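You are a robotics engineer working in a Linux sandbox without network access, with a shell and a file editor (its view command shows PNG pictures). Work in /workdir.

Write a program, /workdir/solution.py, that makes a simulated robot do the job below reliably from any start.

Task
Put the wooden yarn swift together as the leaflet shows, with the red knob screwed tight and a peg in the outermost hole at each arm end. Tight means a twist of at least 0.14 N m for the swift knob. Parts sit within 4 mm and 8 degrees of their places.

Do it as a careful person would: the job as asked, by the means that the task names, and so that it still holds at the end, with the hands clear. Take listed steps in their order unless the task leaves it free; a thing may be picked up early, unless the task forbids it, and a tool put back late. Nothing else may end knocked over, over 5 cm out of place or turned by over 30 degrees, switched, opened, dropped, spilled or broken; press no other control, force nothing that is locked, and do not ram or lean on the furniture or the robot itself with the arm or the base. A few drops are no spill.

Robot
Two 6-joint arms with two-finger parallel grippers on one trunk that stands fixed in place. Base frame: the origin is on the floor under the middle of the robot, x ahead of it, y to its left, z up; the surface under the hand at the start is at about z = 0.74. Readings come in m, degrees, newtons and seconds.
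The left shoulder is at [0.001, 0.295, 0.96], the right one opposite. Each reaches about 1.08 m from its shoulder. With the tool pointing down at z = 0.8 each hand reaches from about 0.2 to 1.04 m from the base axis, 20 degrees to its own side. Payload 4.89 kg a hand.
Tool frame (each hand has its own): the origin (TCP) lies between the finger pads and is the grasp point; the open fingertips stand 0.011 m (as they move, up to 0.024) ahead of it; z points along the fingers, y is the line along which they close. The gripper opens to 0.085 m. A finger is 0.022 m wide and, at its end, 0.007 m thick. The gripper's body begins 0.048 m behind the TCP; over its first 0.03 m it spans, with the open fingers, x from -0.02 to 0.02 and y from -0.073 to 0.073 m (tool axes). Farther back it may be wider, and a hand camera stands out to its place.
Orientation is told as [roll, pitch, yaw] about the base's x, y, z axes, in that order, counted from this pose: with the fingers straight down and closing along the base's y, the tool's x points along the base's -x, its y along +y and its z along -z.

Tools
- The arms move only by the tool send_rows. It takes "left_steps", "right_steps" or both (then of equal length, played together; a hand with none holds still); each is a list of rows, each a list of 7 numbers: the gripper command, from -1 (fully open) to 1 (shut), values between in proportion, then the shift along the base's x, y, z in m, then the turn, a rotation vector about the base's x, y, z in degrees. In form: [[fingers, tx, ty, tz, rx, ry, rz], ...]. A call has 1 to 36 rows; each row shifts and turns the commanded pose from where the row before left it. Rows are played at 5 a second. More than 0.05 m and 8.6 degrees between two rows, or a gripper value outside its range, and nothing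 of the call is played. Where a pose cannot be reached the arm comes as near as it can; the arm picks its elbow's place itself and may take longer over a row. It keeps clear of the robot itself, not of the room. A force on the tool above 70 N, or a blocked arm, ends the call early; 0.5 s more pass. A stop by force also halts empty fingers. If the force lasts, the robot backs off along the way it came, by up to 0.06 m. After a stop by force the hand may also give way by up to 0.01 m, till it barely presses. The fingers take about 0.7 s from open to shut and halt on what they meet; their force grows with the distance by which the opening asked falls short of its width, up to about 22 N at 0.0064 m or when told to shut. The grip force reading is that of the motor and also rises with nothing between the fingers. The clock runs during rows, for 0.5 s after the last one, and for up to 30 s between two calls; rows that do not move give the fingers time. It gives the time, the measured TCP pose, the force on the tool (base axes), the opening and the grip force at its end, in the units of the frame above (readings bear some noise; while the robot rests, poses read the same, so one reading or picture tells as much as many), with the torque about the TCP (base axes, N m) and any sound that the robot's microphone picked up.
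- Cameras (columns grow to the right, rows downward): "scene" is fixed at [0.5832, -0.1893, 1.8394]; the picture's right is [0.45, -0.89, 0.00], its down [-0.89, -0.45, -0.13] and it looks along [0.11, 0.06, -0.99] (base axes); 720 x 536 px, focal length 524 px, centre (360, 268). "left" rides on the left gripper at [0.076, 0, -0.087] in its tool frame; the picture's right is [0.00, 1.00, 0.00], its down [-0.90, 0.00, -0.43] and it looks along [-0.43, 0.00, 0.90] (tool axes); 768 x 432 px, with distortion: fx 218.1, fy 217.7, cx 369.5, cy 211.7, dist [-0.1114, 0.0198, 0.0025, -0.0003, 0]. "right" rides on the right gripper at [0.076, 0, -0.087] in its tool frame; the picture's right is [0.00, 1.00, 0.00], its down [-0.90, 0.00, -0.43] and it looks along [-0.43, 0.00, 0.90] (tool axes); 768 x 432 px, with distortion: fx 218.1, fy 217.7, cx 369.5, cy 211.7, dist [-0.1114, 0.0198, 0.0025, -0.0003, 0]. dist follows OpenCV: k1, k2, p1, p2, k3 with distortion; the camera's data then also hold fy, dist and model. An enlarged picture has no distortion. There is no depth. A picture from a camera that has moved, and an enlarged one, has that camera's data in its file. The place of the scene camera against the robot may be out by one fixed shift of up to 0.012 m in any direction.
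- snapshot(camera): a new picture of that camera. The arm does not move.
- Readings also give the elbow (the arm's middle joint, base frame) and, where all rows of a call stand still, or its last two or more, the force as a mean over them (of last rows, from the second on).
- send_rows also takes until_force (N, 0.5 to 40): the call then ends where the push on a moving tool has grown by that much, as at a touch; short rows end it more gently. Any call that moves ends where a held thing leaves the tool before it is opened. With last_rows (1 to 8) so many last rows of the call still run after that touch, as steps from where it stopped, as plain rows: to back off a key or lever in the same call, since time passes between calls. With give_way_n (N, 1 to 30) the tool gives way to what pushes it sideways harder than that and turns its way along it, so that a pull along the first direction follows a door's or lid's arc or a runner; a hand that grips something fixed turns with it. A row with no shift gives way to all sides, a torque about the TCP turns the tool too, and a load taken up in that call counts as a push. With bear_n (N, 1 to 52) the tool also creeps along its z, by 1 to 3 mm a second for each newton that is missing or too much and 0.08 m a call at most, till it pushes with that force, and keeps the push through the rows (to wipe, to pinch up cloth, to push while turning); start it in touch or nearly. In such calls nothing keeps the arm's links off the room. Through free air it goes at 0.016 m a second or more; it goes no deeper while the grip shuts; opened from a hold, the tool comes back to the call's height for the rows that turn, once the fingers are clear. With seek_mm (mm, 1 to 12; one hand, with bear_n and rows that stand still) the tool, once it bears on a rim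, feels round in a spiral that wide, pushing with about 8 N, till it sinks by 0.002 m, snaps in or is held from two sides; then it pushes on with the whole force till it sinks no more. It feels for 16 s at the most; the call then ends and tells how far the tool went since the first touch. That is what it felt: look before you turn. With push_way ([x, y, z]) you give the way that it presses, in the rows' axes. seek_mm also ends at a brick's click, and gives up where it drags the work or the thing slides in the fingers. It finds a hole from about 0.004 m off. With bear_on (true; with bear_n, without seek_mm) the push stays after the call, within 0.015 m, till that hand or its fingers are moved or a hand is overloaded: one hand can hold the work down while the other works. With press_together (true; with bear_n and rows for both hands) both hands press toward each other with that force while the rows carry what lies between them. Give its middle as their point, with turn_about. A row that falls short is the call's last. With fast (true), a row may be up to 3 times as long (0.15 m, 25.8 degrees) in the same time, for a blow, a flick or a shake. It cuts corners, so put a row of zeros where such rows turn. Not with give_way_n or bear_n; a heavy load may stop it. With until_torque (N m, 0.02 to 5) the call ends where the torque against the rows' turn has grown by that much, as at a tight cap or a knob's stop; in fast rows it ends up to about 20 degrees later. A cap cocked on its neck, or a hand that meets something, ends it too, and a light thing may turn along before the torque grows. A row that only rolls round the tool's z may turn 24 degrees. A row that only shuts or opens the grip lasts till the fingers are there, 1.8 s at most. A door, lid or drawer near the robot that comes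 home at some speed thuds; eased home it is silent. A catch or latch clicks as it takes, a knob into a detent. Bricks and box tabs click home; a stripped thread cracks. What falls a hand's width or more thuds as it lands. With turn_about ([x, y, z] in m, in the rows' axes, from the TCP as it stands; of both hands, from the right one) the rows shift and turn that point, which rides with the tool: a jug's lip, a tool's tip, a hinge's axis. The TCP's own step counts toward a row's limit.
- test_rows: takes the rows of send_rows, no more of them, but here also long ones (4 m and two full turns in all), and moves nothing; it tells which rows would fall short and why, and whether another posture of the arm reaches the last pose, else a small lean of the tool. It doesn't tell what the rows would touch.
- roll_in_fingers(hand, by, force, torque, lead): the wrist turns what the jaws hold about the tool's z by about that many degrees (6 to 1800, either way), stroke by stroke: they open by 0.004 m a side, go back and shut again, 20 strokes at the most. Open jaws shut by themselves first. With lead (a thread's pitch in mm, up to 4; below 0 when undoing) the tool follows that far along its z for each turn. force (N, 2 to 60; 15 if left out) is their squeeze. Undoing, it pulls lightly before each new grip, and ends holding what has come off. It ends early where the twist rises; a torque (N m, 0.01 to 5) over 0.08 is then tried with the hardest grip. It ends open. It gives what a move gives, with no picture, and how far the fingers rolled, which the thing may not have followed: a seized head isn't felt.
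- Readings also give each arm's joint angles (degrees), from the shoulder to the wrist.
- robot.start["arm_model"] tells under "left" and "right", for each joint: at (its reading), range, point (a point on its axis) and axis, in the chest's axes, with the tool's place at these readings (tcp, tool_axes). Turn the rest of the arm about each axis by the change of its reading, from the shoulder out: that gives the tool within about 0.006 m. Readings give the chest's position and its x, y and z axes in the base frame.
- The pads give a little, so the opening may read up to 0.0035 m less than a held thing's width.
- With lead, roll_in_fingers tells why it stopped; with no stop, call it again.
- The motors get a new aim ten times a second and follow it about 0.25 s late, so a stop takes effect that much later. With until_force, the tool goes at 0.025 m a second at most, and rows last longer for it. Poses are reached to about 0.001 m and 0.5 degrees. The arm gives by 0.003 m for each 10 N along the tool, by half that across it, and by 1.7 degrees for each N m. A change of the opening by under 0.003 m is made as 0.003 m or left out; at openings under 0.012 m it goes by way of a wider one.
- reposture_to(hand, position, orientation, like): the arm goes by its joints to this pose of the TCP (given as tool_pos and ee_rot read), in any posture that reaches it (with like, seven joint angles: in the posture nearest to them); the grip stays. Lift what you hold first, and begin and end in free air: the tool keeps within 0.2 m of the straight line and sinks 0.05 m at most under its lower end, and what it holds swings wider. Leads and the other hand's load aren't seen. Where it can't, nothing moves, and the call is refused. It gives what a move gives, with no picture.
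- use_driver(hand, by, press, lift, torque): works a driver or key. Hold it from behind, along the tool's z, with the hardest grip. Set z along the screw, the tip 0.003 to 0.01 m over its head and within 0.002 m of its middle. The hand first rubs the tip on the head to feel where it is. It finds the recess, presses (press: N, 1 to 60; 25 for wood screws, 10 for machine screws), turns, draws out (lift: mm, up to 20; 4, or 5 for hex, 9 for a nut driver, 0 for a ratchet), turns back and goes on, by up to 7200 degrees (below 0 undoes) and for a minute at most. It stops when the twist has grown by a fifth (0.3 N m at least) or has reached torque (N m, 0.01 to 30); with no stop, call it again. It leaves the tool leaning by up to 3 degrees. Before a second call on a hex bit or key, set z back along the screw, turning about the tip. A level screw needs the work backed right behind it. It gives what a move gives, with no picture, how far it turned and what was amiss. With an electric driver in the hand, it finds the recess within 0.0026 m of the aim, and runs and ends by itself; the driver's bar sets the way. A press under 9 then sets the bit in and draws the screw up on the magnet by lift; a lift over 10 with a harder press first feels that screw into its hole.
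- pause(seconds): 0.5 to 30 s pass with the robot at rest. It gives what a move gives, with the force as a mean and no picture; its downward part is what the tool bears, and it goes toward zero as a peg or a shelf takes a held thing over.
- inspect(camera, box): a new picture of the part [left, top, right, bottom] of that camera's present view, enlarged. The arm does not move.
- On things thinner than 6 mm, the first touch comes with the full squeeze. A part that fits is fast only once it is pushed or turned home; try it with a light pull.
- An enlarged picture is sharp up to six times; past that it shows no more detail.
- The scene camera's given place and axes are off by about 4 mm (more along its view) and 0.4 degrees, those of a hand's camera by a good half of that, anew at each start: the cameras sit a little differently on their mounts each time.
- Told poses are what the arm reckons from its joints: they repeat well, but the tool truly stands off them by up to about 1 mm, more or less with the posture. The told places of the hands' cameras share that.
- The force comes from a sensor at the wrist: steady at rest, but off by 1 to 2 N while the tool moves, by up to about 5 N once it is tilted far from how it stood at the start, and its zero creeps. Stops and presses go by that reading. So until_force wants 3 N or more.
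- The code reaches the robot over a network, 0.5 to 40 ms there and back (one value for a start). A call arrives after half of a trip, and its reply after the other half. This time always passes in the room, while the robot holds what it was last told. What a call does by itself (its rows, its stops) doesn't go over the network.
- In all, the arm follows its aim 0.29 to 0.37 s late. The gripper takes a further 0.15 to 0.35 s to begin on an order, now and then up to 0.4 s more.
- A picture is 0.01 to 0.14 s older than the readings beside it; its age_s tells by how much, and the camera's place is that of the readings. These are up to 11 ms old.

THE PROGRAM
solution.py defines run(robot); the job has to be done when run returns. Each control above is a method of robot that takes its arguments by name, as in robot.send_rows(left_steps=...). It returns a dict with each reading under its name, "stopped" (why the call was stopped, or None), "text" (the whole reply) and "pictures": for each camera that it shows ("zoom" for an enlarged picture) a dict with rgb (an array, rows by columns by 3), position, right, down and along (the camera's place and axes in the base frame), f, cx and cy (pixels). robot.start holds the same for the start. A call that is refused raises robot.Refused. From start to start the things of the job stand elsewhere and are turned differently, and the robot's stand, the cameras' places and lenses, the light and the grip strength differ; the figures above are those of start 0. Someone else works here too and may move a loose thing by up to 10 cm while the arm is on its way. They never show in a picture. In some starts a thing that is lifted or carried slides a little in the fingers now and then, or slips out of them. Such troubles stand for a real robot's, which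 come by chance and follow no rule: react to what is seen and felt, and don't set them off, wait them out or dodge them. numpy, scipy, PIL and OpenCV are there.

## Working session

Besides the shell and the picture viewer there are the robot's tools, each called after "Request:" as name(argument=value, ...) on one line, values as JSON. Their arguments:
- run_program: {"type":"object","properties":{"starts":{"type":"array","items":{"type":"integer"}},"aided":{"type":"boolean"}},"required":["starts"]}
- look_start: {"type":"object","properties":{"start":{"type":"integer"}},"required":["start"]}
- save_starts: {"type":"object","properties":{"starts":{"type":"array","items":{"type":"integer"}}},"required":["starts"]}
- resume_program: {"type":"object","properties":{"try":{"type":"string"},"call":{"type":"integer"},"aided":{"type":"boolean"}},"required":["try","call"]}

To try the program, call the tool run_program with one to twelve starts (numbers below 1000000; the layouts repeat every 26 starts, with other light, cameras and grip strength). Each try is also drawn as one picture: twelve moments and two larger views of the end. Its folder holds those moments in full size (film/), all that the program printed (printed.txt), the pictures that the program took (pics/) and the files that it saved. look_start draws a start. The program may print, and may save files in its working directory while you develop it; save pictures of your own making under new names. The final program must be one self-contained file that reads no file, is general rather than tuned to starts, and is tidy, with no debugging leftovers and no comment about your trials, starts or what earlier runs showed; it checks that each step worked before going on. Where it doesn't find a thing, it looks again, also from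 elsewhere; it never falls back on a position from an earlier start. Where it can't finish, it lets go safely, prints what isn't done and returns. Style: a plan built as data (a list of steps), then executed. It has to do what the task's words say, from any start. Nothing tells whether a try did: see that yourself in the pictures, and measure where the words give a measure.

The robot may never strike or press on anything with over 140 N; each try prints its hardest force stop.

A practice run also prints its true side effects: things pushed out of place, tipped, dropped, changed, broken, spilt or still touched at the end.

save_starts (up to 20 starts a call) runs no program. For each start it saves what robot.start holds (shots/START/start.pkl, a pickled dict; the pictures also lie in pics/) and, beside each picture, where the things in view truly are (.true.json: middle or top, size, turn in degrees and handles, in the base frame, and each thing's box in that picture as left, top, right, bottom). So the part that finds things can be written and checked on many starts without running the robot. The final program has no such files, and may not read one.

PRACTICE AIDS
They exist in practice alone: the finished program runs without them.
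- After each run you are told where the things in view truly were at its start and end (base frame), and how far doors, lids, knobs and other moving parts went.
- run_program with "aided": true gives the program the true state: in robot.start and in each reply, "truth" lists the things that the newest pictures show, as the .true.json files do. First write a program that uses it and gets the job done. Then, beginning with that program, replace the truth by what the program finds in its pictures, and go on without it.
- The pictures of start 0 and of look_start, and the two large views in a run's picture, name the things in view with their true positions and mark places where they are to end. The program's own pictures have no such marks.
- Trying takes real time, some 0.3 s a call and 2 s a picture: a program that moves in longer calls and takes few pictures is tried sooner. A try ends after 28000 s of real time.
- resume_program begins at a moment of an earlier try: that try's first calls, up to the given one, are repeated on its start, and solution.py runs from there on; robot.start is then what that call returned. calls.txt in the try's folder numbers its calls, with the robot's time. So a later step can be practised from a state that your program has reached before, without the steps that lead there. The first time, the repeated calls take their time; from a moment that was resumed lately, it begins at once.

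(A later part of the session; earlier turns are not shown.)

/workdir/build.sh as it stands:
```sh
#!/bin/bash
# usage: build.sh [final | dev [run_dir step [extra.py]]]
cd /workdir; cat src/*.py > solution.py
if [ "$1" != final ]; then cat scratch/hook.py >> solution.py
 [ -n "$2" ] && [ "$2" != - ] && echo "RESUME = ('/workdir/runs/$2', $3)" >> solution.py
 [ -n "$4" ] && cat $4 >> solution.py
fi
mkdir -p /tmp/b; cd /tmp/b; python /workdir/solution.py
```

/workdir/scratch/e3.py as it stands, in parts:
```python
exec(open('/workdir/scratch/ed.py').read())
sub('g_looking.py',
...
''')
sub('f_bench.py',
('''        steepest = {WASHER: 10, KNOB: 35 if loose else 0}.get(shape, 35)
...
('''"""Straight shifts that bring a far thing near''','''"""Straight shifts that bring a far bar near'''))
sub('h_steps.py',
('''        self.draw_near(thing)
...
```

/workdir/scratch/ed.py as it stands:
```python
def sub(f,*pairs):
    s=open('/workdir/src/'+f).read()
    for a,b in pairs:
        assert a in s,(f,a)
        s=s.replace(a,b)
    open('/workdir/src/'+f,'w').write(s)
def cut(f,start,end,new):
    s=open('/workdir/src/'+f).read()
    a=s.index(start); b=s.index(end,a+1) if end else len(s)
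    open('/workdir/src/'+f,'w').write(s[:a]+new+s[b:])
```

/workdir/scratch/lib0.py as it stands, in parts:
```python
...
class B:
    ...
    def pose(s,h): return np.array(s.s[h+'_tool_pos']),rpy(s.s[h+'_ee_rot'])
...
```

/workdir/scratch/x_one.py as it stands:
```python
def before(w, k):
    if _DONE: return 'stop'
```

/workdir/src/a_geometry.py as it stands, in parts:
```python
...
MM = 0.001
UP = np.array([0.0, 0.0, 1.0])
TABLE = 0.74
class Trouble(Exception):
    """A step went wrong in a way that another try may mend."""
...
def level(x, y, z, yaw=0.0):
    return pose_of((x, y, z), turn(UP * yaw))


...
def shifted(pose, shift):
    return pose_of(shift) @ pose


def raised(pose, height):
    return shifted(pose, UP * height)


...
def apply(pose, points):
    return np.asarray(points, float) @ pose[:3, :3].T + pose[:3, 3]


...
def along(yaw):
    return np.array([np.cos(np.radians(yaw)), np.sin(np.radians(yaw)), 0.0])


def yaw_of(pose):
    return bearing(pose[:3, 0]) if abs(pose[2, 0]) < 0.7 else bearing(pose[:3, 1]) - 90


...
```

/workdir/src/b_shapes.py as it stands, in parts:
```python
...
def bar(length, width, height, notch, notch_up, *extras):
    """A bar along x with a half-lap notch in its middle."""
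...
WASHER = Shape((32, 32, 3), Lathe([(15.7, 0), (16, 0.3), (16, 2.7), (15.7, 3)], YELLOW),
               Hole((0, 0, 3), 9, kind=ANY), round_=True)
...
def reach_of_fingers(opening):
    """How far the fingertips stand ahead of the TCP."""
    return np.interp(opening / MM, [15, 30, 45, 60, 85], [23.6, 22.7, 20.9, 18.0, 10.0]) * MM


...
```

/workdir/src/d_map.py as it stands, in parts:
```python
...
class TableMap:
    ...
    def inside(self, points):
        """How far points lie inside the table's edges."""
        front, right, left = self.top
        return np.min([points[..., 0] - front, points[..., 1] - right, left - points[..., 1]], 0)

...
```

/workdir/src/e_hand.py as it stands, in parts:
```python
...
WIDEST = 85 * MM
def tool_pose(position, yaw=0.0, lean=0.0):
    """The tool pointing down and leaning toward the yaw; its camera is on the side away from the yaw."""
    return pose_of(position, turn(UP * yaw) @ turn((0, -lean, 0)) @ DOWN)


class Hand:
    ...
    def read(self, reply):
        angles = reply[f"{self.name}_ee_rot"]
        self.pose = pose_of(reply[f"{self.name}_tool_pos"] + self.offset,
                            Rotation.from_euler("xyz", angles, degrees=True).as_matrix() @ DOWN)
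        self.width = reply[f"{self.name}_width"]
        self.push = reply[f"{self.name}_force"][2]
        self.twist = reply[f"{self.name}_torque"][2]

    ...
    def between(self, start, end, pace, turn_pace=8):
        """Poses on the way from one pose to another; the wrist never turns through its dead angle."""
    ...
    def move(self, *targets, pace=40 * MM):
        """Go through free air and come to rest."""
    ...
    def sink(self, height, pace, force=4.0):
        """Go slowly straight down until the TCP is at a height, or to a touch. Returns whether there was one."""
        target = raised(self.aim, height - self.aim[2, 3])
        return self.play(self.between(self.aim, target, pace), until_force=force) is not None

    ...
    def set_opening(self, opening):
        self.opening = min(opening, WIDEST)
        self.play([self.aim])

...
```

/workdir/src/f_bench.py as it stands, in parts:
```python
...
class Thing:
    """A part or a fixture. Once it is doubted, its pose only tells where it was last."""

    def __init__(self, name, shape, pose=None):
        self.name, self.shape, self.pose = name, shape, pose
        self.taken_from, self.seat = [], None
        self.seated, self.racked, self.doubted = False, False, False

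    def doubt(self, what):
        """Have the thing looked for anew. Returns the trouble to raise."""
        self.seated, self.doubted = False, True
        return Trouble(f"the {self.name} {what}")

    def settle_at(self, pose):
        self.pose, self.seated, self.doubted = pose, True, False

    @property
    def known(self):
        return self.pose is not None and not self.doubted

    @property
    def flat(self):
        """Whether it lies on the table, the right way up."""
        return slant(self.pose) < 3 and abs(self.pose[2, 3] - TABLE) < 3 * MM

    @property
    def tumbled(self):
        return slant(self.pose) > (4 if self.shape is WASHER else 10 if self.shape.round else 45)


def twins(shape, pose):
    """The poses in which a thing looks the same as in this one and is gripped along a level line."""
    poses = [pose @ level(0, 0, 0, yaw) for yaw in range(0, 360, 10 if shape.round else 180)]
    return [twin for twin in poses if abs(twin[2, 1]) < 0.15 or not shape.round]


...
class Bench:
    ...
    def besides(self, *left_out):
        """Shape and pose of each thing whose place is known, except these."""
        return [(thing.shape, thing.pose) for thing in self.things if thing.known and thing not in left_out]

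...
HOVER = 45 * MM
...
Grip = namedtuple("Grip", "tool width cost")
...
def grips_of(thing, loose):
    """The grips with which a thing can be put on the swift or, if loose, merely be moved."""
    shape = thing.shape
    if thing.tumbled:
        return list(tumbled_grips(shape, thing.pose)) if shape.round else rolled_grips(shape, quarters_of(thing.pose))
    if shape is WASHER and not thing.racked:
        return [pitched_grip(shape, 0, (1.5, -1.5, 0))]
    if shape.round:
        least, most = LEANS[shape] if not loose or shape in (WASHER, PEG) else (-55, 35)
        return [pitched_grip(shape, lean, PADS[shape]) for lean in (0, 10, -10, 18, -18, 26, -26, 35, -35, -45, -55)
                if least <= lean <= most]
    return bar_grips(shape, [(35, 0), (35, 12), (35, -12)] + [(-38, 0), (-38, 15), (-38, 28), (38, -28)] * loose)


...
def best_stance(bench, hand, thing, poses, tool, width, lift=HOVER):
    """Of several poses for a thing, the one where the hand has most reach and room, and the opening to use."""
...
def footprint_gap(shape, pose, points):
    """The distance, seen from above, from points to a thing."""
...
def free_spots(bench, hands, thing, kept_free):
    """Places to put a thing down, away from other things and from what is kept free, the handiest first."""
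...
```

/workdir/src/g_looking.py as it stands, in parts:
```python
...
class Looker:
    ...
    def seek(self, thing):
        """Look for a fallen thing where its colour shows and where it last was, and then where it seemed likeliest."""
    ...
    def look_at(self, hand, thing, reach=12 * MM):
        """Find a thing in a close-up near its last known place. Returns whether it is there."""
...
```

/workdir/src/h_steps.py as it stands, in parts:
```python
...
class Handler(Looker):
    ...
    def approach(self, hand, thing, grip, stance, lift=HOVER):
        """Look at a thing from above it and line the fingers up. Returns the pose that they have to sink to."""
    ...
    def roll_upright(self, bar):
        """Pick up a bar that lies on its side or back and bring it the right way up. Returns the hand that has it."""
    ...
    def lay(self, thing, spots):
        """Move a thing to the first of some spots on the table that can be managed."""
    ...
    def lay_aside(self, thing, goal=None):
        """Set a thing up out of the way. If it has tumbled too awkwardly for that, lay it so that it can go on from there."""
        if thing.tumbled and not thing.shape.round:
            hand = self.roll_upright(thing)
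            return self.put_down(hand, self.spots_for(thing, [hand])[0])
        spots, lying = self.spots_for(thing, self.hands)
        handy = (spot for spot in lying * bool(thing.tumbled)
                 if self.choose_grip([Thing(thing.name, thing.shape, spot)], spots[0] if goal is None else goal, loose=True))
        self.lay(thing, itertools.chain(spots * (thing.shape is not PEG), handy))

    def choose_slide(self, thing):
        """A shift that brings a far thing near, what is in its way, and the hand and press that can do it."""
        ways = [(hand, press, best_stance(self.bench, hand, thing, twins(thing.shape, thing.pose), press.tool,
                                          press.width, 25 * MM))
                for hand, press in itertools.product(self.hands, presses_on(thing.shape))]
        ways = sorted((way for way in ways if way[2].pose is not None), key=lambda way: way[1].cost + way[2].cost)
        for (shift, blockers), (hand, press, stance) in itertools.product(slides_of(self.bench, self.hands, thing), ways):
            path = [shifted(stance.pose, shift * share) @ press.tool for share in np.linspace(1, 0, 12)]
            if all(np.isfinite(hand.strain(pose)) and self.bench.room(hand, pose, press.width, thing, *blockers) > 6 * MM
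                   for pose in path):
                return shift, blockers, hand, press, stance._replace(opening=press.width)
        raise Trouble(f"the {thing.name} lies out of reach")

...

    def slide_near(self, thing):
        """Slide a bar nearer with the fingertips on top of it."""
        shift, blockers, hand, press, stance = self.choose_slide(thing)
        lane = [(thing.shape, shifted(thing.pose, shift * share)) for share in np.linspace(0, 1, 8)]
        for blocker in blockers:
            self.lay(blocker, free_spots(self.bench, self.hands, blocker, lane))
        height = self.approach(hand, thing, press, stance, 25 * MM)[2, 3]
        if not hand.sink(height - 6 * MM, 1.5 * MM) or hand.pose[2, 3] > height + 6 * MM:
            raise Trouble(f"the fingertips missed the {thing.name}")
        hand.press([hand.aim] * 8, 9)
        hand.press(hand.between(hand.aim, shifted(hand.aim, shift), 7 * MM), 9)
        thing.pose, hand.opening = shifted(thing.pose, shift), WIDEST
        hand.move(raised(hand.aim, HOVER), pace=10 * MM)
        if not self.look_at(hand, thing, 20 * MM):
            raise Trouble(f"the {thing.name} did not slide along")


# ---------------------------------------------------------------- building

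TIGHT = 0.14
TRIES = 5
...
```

View /workdir/scratch/a.png

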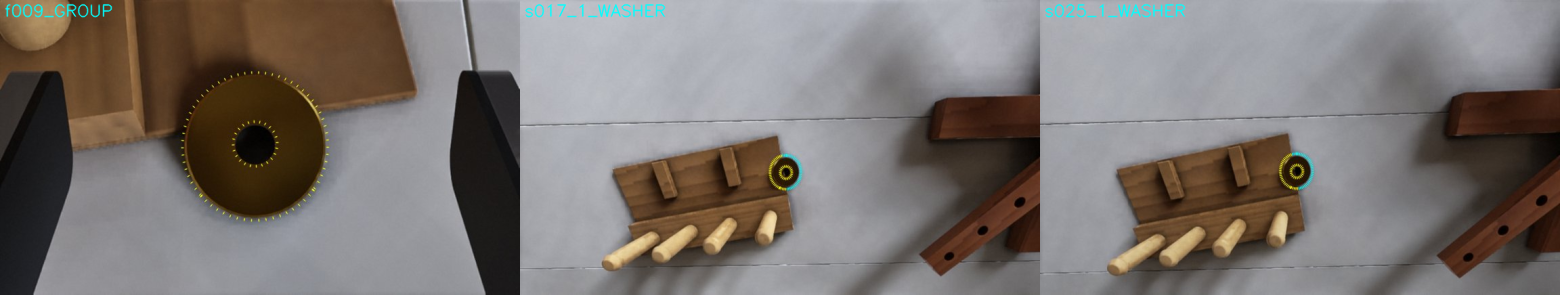

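```bash
cd /workdir && python - <<'E'
exec(open('scratch/ed.py').read())
cut('h_steps.py', "    def slide_near(self, thing):", "\n\n# ---------------------------------------------------------------- building", '''    def slide(self, thing, shift, hand, press, stance):
        """Set the fingertips on top of a thing and slide it along the table."""
        height = self.approach(hand, thing, press, stance._replace(opening=press.width), 25 * MM)[2, 3]
        if not hand.sink(height - 8 * MM, 1.5 * MM) or hand.pose[2, 3] > height + 8 * MM:
            raise thing.doubt("was missed by the fingertips")
        hand.press([hand.aim] * 8, 9)
        hand.press(hand.between(hand.aim, shifted(hand.aim, shift), 7 * MM), 9)
        thing.pose = level(*(thing.pose[:3, 3] + shift)[:2], TABLE, yaw_of(thing.pose))
        hand.move(raised(hand.aim, HOVER), pace=10 * MM)
        hand.set_opening(WIDEST)
        if not self.look_at(hand, thing, 20 * MM):
            raise thing.doubt("did not slide along")

    def slide_near(self, bar):
        """Slide a bar nearer, once what lies in its way has been moved."""
        shift, blockers, *way = self.choose_slide(bar)
        lane = [(bar.shape, shifted(bar.pose, shift * share)) for share in np.linspace(0, 1, 8)]
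        for blocker in blockers:
            self.lay(blocker, free_spots(self.bench, self.hands, blocker, lane))
        self.slide(bar, shift, *way)

    def slide_clear(self, washer):
        """Slide a washer away from the things that it lies on or against."""
        middle, others = apply(washer.pose, WASHER.middle), self.bench.besides(washer)
        shift = max((along(way) * 55 * MM for way in range(0, 360, 15)),
                    key=lambda shift: min(self.bench.map.inside(middle + shift),
                                          *(footprint_gap(*other, middle + shift) for other in others)))
        press = Grip(tool_pose(UP * (reach_of_fingers(0) + 5 * MM)), 12 * MM, 0)
        stances = {hand: best_stance(self.bench, hand, washer, twins(WASHER, level(*middle)), press.tool, press.width)
                   for hand in self.hands}
        hand = min(stances, key=lambda hand: stances[hand].cost)
        if stances[hand].pose is None:
            raise Trouble("the fingers cannot get at the washer")
        self.slide(washer, shift, hand, press, stances[hand])
''')
sub('h_steps.py', ("return shift, blockers, hand, press, stance._replace(opening=press.width)", "return shift, blockers, hand, press, stance"),
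 ("        if thing.tumbled and not thing.shape.round:\n            hand = self.roll_upright(thing)", "        if thing.shape is WASHER and thing.low:\n            return self.slide_clear(thing)\n        if thing.tumbled and not thing.shape.round:\n            hand = self.roll_upright(thing)"))
sub('f_bench.py', ("    @property\n    def tumbled(self):", "    @property\n    def low(self):\n        return not self.racked and self.pose[2, 3] < TABLE + 12 * MM\n\n    @property\n    def tumbled(self):"),
 ("    if thing.tumbled:\n        return list(", "    if thing.tumbled and shape is WASHER and thing.low:\n        return []\n    if thing.tumbled:\n        return list("))
E
./build.sh dev 042_start32 "'rec196'" /workdir/scratch/x_one.py
```

```text
(no output)
```

Request:
resume_program(try="runs/042_start32", call=196)

```text
start 32: the program ran to its end; ended at 724 s after 156 calls; force stops 0; side effects: none; picture: runs/052_start32/film.png
truly, at the start (base frame, m): 
truly, at the end (base frame, m): swift foot with axle middle [0.743, 0.01, 0.781], turned -90.0 degrees; swift cross foot middle [0.743, 0.011, 0.752], turned -180.0 degrees; swift hub middle [0.744, 0.011, 0.775], turned 117.0 degrees; swift arm middle [0.743, 0.01, 0.798], turned -44.0 degrees; swift arm middle [0.743, 0.011, 0.798], turned 46.0 degrees; yarn peg middle [0.843, -0.322, 0.797], turned -81.0 degrees; yarn peg middle [0.851, -0.371, 0.797], turned -81.0 degrees; yarn peg middle [0.859, -0.421, 0.797], turned -81.0 degrees; yarn peg middle [0.866, -0.47, 0.797], turned -81.0 degrees; brass washer middle [0.744, 0.01, 0.808], turned 25.0 degrees; swift knob middle [0.805, 0.15, 0.753], turned 110.0 degrees
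== RECOVER call 196 t 0
   SEEK8 WASHER guess [ 792.4 -222.1] -> [ 792.6 -299.2  742.8] yaw 89.3 sl 9.9 tilt 10 score 0.94 4s
Trouble: the washer did not slide along
== RECOVER call 224 t 473.5
   SEEK18 WASHER guess [ 779.1 -245.1] -> [ 792.3 -296.5  742.6] yaw 83.1 sl 9.2 tilt 9 score 0.93 4s
Trouble: the washer did not slide along
== RECOVER call 252 t 527.7
   SEEK28 WASHER guess [ 778.3 -242.5] -> [ 791.9 -295.1  742.5] yaw 87.6 sl 9.0 tilt 9 score 0.92 4s
Trouble: the washer did not slide along
== RECOVER call 280 t 581.9
   SEEK38 WASHER guess [ 778.2 -241.3] -> [ 791.9 -291.8  742.1] yaw 83.3 sl 7.6 tilt 8 score 0.96 4s
Trouble: the washer did not slide along
== RECOVER call 309 t 638.1
   SEEK48 WASHER guess [ 775. -340.] -> [ 791.4 -287.5  740. ] yaw -132.9 sl 0.0 tilt 0 score 0.91 4s
== end 17 (call 347, t 712.5, real 286)
```

```bash
cd /workdir && sed -n 31,46p runs/052_start32/log.txt | cut -c1-260; tail -32 runs/052_start32/log.txt | cut -c1-220; grep -n "bear_n" runs/040_start1[3-9]/log.txt | grep "bear_n': 9\|bear_n': 8\|bear_n': 10" | head -6 | cut -c1-260
```

```text
   SEEK8 WASHER guess [ 792.4 -222.1] -> [ 792.6 -299.2  742.8] yaw 89.3 sl 9.9 tilt 10 score 0.94 4s
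   GRIP 0.0s None
#215 t457.8 send r 10r d[  61.  -217.  -115.4]  -> [ 792.2 -298.2  798.6] [0.3, -0.1, 0.3] w61.9 F[-0.6, -0.4, -0.5] T[0.1, -0.05, 0.01]   e78.2
#216 inspect right [302, 177, 430, 264]
   fit9 GROUP #216 [ 793.3 -298.2  744.1] yaw 86.9 sl 0.0 d[-0.3  0.8 -0.1] score 0.78 body:0.97 hole:0.58
#217 t459.8 send r 6r d[ 1.1 -0.  -9.2]  -> [ 793.2 -298.2  789.5] [0.3, -0.1, -2.2] w11.5 F[-0.5, 0.2, 0.1] T[0.02, -0.06, 0.02]   e78.1
#218 t463.8 send r 16r d[  0.    0.  -23.1] {'until_force': 4.0} -> [ 793.3 -298.   770.5] [0.3, -0.1, -2.2] w11.5 F[-0.3, 0.2, 1.0] T[0.0, -0.06, 0.02] stopped in row 16 (right hand): the force on the tool changed by as much as was asked; the commanded pose n
#219 t466.0 send r 8r d[0. 0. 0.] {'bear_n': 9.1, 'push_way': [0, 0, -1]} -> [ 793.5 -297.9  770.4] [0.2, -0.1, -2.3] w11.5 F[-2.5, 0.4, 8.2] T[-0.09, 0.03, 0.01]   e78.5
#220 t468.3 send r 8r d[-14.2  53.1   0. ] {'bear_n': 9.1, 'push_way': [0, 0, -1]} -> [ 780.1 -247.4  763.3] [-0.1, -0.2, -2.2] w12.0 F[1.0, -5.9, 7.7] T[0.06, 0.07, 0.07]   e79.4
#221 t470.4 send r 7r d[ 0.  0. 45.]  -> [ 778.4 -245.4  804.8] [0.0, -0.2, -2.2] w11.5 F[-0.1, 0.2, -0.2] T[0.03, 0.02, -0.03]   e78.6
#222 t471.7 send r 3r d[ 1.7 -2.   3.5]  -> [ 780.2 -247.7  807.9] [0.0, -0.2, -2.2] w11.5 F[-0.3, 0.3, -0.8] T[-0.01, -0.02, 0.0]   e78.2
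#223 t473.5 send r 1r d[0. 0. 0.]  -> [ 780.2 -247.7  807.9] [0.0, -0.2, -2.2] w85.2 F[-0.1, 0.2, -0.6] T[0.0, 0.0, 0.0]   e78.2
#224 inspect right [308, 161, 436, 258]
   fit10 WASHER #224 [ 783.7 -260.4  740. ] yaw -2.3 sl 0.0 d[ 0.2 -0.1  0. ] score 0.00 body:0.00 hole:0.00
Trouble: the washer did not slide along
== RECOVER call 224 t 473.5
#337 t698.3 send r 23r d[ -5.4 312.5  83.1]  -> [787.1  25.  860. ] [0.0, -0.1, 19.9] w31.6 F[-0.2, -0.2, -1.0] T[0.07, 0.0, -0.01]   e45.0
#338 inspect right [303, 210, 431, 283]
   fit50 WASHER #338 [787.   25.2 836.2] yaw 19.9 sl 0.3 d[-0.  -0.3 -0.7] score 0.78 body:0.86 hole:0.71
   fit51 WASHER #338 [786.5  24.9 837. ] yaw 19.9 sl 0.0 d[-0.5 -0.2  0.7] score 0.74 body:0.80 hole:0.67
   HOLD [ 0.7 -0.4 22.6] [0. 0. 0.]
#339 inspect right [287, 63, 461, 237]
   fit52 GROUP #339 [743.    9.4 739.4] yaw 90.1 sl 0.0 d[-0.3 -0.6 -0.6] score 0.72 end:0.90 hole:0.53 lip:1.00 notch:0.94 pin:0.30 side:0.67 sockets:0.67
   fit53 GROUP #339 [743.    9.5 739.6] yaw 90.0 sl 0.0 d[ 0.   0.  -0.4] score 0.79 hole:0.60 lip:1.00 notch:0.94 side:0.76 sockets:0.67
   fit54 GROUP #339 [742.9  10.  738.6] yaw 90.1 sl 0.0 d[ 0.2  0.3 -1.4] score 0.82 end:0.85 pin:0.84 side:0.77
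   fit55 PIN #339 [742.7  10.  740. ] yaw 90.1 sl 0.0 d[-0.2 -0.   0. ] score 0.91 pin:0.91
#340 t701.8 send r 7r d[-43. -15.   0.]  -> [743.3  10.1 860.2] [-0.1, -0.1, 19.9] w31.6 F[-0.1, 0.0, -1.2] T[0.04, 0.0, 0.0]   e59.2
#341 t703.6 send r 6r d[ -0.1   0.5 -10.2]  -> [743.5  10.4 849.7] [-0.1, -0.1, 19.9] w31.6 F[-0.4, 0.6, -0.5] T[-0.03, -0.05, -0.01]   e59.7
#342 t705.9 send r 8r d[ 0.   0.  -8.7] {'until_force': 4.0} -> [743.5  10.5 840.8] [-0.1, -0.1, 19.9] w31.6 F[-0.7, -0.2, -0.2] T[0.07, -0.08, 0.0]   e60.2
#343 t707.2 send r 3r d[ 0.   0.  -7.3] {'until_force': 4.0} -> [743.5  10.5 834. ] [-0.1, -0.1, 19.9] w31.6 F[0.1, 0.1, -0.3] T[0.04, 0.03, 0.01]   e60.5
#344 t709.2 send r 6r d[ 0.  0. -7.] {'until_force': 4.0} -> [743.3  10.3 829.3] [-0.1, 0.0, 19.9] w31.6 F[-0.8, -0.3, -0.5] T[0.08, -0.06, 0.0] stopped in row 6 (right hand): the force on the tool changed by as much as 
   LOWER left -0.4 of 16
#345 t710.4 send r 1r d[0. 0. 0.]  -> [743.3  10.3 829.3] [-0.1, 0.0, 19.9] w46.4 F[-0.7, -0.5, -0.8] T[0.12, -0.07, -0.01]   e60.7
#346 t712.5 send r 7r d[ 0.  0. 45.]  -> [743.4  10.2 874.4] [-0.1, 0.0, 19.9] w46.4 F[-0.1, -0.7, -0.4] T[0.14, 0.01, -0.01]   e58.3
#347 inspect right [300, 135, 445, 272]
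   fit56 GROUP #347 [742.8   9.8 739.3] yaw 90.1 sl 0.0 d[-0.  -0.2 -0.7] score 0.78 hole:0.40 lip:0.77 pin:0.98 side:0.80 sockets:0.92
   fit57 GROUP #347 [742.8   9.9 739.4] yaw 90.0 sl 0.0 d[ 0.3  0.1 -0.6] score 0.75 hole:0.35 lip:0.82 side:0.90 sockets:0.92
   fit58 GROUP #347 [742.7   9.7 739.5] yaw 90.2 sl 0.0 d[ 0.1 -0.1 -0.5] score 0.90 pin:0.98 side:0.83
   fit59 PIN #347 [742.5   9.7 740. ] yaw 90.2 sl 0.0 d[-0.2 -0.1 -0. ] score 0.98 pin:0.98
   fit60 WASHER #347 [742.9   9.9 806.4] yaw 90.2 sl 0.0 d[ 0.4  0.2 -0.6] score 0.85 body:0.88 hole:0.81
   fit61 WASHER #347 [742.9   9.9 806.4] yaw 90.2 sl 0.0 d[ 0.4  0.2 -5.6] score 0.85 body:0.88 hole:0.81
   fit62 WASHER #347 [742.7   9.7 811.6] yaw 90.2 sl 0.0 d[ 0.2 -0.  -5.4] score 0.58 body:0.54 hole:0.62
== end 17 (call 347, t 712.5, real 286)
#348 t714.9 send l 1r d[0. 0. 0.]  -> [ 499.3  519.5 1050.5] [-0.4, -0.3, -0.4] w85.2 F[0.6, -0.1, -0.3] T[0.01, 0.08, 0.01]   e110.3
#349 t716.1 send l 3r d[0. 0. 0.]  -> [ 499.3  519.5 1050.5] [-0.4, -0.3, -0.4] w85.2 F[0.5, 0.0, 0.2] T[0.0, 0.07, 0.01]   e110.3
#350 t717.4 send r 1r d[0. 0. 0.]  -> [743.4  10.3 874.4] [-0.1, 0.0, 19.9] w56.4 F[-0.2, -0.4, -0.7] T[0.11, -0.02, -0.02]   e58.3
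#351 t719.3 send r 6r d[ 0.   0.  65.8]  -> [743.5  10.3 939.9] [-0.1, 0.0, 19.9] w56.4 F[-0.1, -0.4, -1.5] T[0.1, 0.0, -0.02]   e53.2
#352 t724.3 send r 21r d[-243.3 -690.3  110. ]  -> [ 500.4 -679.9 1050.2] [0.3, -0.4, 0.1] w56.4 F[-0.3, 0.4, 0.0] T[-0.03, 0.01, 0.0]   e102.0
runs/040_start17/log.txt:122:#45 t104.7 send l 8r d[0. 0. 0.] {'bear_n': 9.3, 'push_way': [0, 0, -1]} -> [937.8  72.5 785.9] [0.0, -18.1, -8.5] w55.1 F[-2.1, 1.6, 11.7] T[-0.05, 0.14, -0.02]   e40.6
runs/040_start17/log.txt:123:#46 t107.0 send l 8r d[-43.3  25.    0. ] {'bear_n': 9.3, 'push_way': [0, 0, -1]} -> [896.   95.7 784.7] [-0.1, -18.5, -8.2] w60.5 F[4.1, -1.4, 9.7] T[-0.08, 0.11, -0.03]   e57.4
runs/040_start18/log.txt:120:#45 t102.7 send l 8r d[0. 0. 0.] {'bear_n': 9.9, 'push_way': [0, 0, -1]} -> [990.2 136.1 785.7] [0.0, -32.3, -6.8] w60.8 F[-0.1, 0.6, 10.4] T[0.06, 0.29, 0.03]   e46.4
runs/040_start18/log.txt:121:#46 t105.8 send l 12r d[-51.4  61.3   0. ] {'bear_n': 9.9, 'push_way': [0, 0, -1]} -> [940.4 195.6 785.6] [-0.1, -32.6, -6.9] w60.8 F[4.4, -3.5, 10.1] T[-0.05, 0.21, -0.08]   e66.3
runs/040_start19/log.txt:130:#48 t107.1 send l 8r d[0. 0. 0.] {'bear_n': 8.4, 'push_way': [0, 0, -1]} -> [925.   49.9 786. ] [0.0, -18.1, -5.2] w60.8 F[-2.1, 0.5, 8.7] T[0.06, 0.03, 0.03]   e41.3
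runs/040_start19/log.txt:131:#49 t109.3 send l 8r d[-43.3  25.    0. ] {'bear_n': 8.4, 'push_way': [0, 0, -1]} -> [883.8  74.  786.1] [-0.2, -18.5, -5.2] w60.8 F[3.6, -2.0, 7.0] T[-0.01, -0.06, 0.0]   e57.9
```

```bash
cd /workdir && python - <<'E'
exec(open('scratch/ed.py').read())
cut('h_steps.py', "    def slide_clear(self, washer):", "\n\n# ---------------------------------------------------------------- building", '''    def push_clear(self, washer):
        """Push a washer away from the things that it lies on or against, with shut fingers behind its rim."""
        middle, others = apply(washer.pose, WASHER.middle), self.bench.besides(washer)

        def gap(way):
            end = middle + along(way) * 45 * MM
            return min(self.bench.map.inside(end), *(footprint_gap(*other, end) for other in others))

        ways = sorted((way for way in range(0, 360, 15) if gap(way) > 10 * MM), key=gap, reverse=True)
        for way, hand, yaw in itertools.product(ways, self.hands, (90, -90)):
            press = Grip(tool_pose((-27 * MM, 0, reach_of_fingers(0) + 4 * MM), yaw), 0.0, 0)
            stance = best_stance(self.bench, hand, washer, [level(*middle, way)], press.tool, press.width)
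            if stance.pose is not None:
                return self.slide(washer, along(way) * 48 * MM, hand, press, stance, 2.5)
        raise Trouble("the fingers cannot get at the washer")
''')
sub('h_steps.py', ("self.slide_clear(thing)", "self.push_clear(thing)"),
 ('''    def slide(self, thing, shift, hand, press, stance):
        """Set the fingertips on top of a thing and slide it along the table."""''', '''    def slide(self, thing, shift, hand, press, stance, force):
        """Set the fingertips down on or behind a thing and slide it along the table."""'''),
 ("hand.sink(height - 8 * MM, 1.5 * MM) or hand.pose[2, 3] > height + 8 * MM", "hand.sink(height - 12 * MM, 1.5 * MM) or hand.pose[2, 3] > height + 6 * MM"),
 ("hand.press([hand.aim] * 8, 9)", "hand.press([hand.aim] * 8, force)"), ("shift), 7 * MM), 9)", "shift), 7 * MM), force)"),
 ("self.slide(bar, shift, *way)", "self.slide(bar, shift, *way, 9)"),
 ('''        """Slide a bar nearer, once what lies in its way has been moved."""''', '''        """Slide a bar nearer with the fingertips on top of it, once what lies in its way has been moved."""'''))
E
./build.sh dev 042_start32 "'rec196'" /workdir/scratch/x_one.py
```

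```text
(no output)
```

Request:
resume_program(try="runs/042_start32", call=196)

```text
start 32: the program ran to its end; ended at 583 s after 82 calls; force stops 0; side effects: none; picture: runs/053_start32/film.png
truly, at the start (base frame, m): 
truly, at the end (base frame, m): swift foot with axle middle [0.743, 0.01, 0.781], turned -90.0 degrees; swift cross foot middle [0.743, 0.011, 0.752], turned -180.0 degrees; swift hub middle [0.744, 0.011, 0.775], turned 117.0 degrees; swift arm middle [0.743, 0.01, 0.798], turned -44.0 degrees; swift arm middle [0.743, 0.011, 0.798], turned 46.0 degrees; yarn peg middle [0.833, -0.292, 0.797], turned -81.0 degrees; yarn peg middle [0.841, -0.342, 0.797], turned -81.0 degrees; yarn peg middle [0.849, -0.391, 0.797], turned -81.0 degrees; yarn peg middle [0.857, -0.44, 0.797], turned -81.0 degrees; brass washer middle [0.744, 0.01, 0.808], turned 13.0 degrees; swift knob middle [0.805, 0.15, 0.753], turned 110.0 degrees
== RECOVER call 196 t 0
   SEEK8 WASHER guess [ 792.4 -222.1] -> [ 792.6 -298.9  742.9] yaw 92.0 sl 10.5 tilt 11 score 0.93 4s
Trouble: the washer did not come between the fingers as it should
== RECOVER call 232 t 494.7
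   SEEK21 WASHER guess [ 765. -310.] -> [ 782.7 -241.7  740. ] yaw -0.0 sl 0.0 tilt 0 score 0.93 4s
== end 17 (call 273, t 571.4, real 164)
```

```bash
cd /workdir && python - <<'E'
exec(open('scratch/ed.py').read())
cut('h_steps.py', "    def slide(self, thing, shift, hand, press, stance, force):", "    def push_clear(self, washer):", '''    def touch_down(self, hand, thing, press, stance):
        """Set the fingertips down on or beside a thing."""
        height = self.approach(hand, thing, press, stance._replace(opening=press.width), 25 * MM)[2, 3]
        if not hand.sink(height - 12 * MM, 1.5 * MM) or hand.pose[2, 3] > height + 6 * MM:
            raise thing.doubt("was missed by the fingertips")

    def slide_near(self, bar):
        """Slide a bar nearer with the fingertips on top of it, once what lies in its way has been moved."""
        shift, blockers, hand, press, stance = self.choose_slide(bar)
        lane = [(bar.shape, shifted(bar.pose, shift * share)) for share in np.linspace(0, 1, 8)]
        for blocker in blockers:
            self.lay(blocker, free_spots(self.bench, self.hands, blocker, lane))
        self.touch_down(hand, bar, press, stance)
        hand.press([hand.aim] * 8, 9)
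        hand.press(hand.between(hand.aim, shifted(hand.aim, shift), 7 * MM), 9)
        bar.pose, hand.opening = shifted(bar.pose, shift), WIDEST
        hand.move(raised(hand.aim, HOVER), pace=10 * MM)
        if not self.look_at(hand, bar, 20 * MM):
            raise Trouble(f"the {bar.name} did not slide along")

''')
sub('h_steps.py', ('''                return self.slide(washer, along(way) * 48 * MM, hand, press, stance, 2.5)
        raise Trouble("the fingers cannot get at the washer")
''', '''                break
        else:
            raise Trouble("the fingers cannot get at the washer")
        self.touch_down(hand, washer, press, stance)
        start = raised(hand.aim, MM)
        end = shifted(start, along(way) * 48 * MM)
        hand.move(start, end, raised(end, HOVER), pace=4 * MM)
        hand.opening = WIDEST
        if not self.seek(washer):
            raise washer.doubt("was pushed out of sight")
'''))
E
./build.sh dev 042_start32 "'rec196'" /workdir/scratch/x_one.py
```

```text
(no output)
```

Request:
resume_program(try="runs/042_start32", call=196)

```text
start 32: the program ran to its end; ended at 544 s after 57 calls; force stops 0; side effects: none; picture: runs/054_start32/film.png
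truly, at the start (base frame, m): 
truly, at the end (base frame, m): swift foot with axle middle [0.743, 0.01, 0.781], turned -90.0 degrees; swift cross foot middle [0.743, 0.011, 0.752], turned -180.0 degrees; swift hub middle [0.744, 0.011, 0.775], turned 117.0 degrees; swift arm middle [0.743, 0.01, 0.798], turned -44.0 degrees; swift arm middle [0.743, 0.011, 0.798], turned 46.0 degrees; yarn peg middle [0.843, -0.322, 0.797], turned -81.0 degrees; yarn peg middle [0.851, -0.371, 0.797], turned -81.0 degrees; yarn peg middle [0.858, -0.421, 0.797], turned -81.0 degrees; yarn peg middle [0.866, -0.47, 0.797], turned -81.0 degrees; brass washer middle [0.743, 0.011, 0.808], turned 22.0 degrees; swift knob middle [0.805, 0.15, 0.753], turned 110.0 degrees
== RECOVER call 196 t 0
   SEEK8 WASHER guess [ 792.4 -222.1] -> [ 792.7 -299.1  742.9] yaw 91.4 sl 10.6 tilt 11 score 0.95 4s
   SEEK10 WASHER guess [ 793. -298.] -> [ 790.  -288.8  740. ] yaw -0.0 sl 0.0 tilt 0 score 0.95 4s
== end 17 (call 248, t 532.6, real 128)
```

```bash
cd /workdir && ./build.sh dev 047_start32 "'rec295'" /workdir/scratch/x_one.py
```

```text
(no output)
```

Request:
resume_program(try="runs/047_start32", call=295)

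```text
start 32: the program ran to its end; ended at 724 s after 46 calls; force stops 0; side effects: none; picture: runs/055_start32/film.png
truly, at the start (base frame, m): 
truly, at the end (base frame, m): swift foot with axle middle [0.743, 0.01, 0.781], turned -90.0 degrees; swift cross foot middle [0.743, 0.011, 0.752], turned -180.0 degrees; swift hub middle [0.744, 0.011, 0.775], turned 117.0 degrees; swift arm middle [0.744, 0.01, 0.798], turned -44.0 degrees; swift arm middle [0.743, 0.01, 0.798], turned 46.0 degrees; yarn peg middle [0.845, -0.323, 0.797], turned -81.0 degrees; yarn peg middle [0.852, -0.372, 0.797], turned -81.0 degrees; yarn peg middle [0.859, -0.422, 0.797], turned -81.0 degrees; yarn peg middle [0.867, -0.471, 0.797], turned -81.0 degrees; brass washer middle [0.743, 0.011, 0.808], turned 41.0 degrees; swift knob middle [0.805, 0.15, 0.753], turned 110.0 degrees
== RECOVER call 295 t 0
   SEEK8 WASHER guess [785. -25.] -> [762.8   0.5 807. ] yaw -134.7 sl 0.0 tilt 0 score 0.96 4s
== end 17 (call 336, t 713.1, real 115)
```

```bash
cd /workdir && cp -r src backups/src_055 && ./build.sh dev
```

```text
(no output)
```

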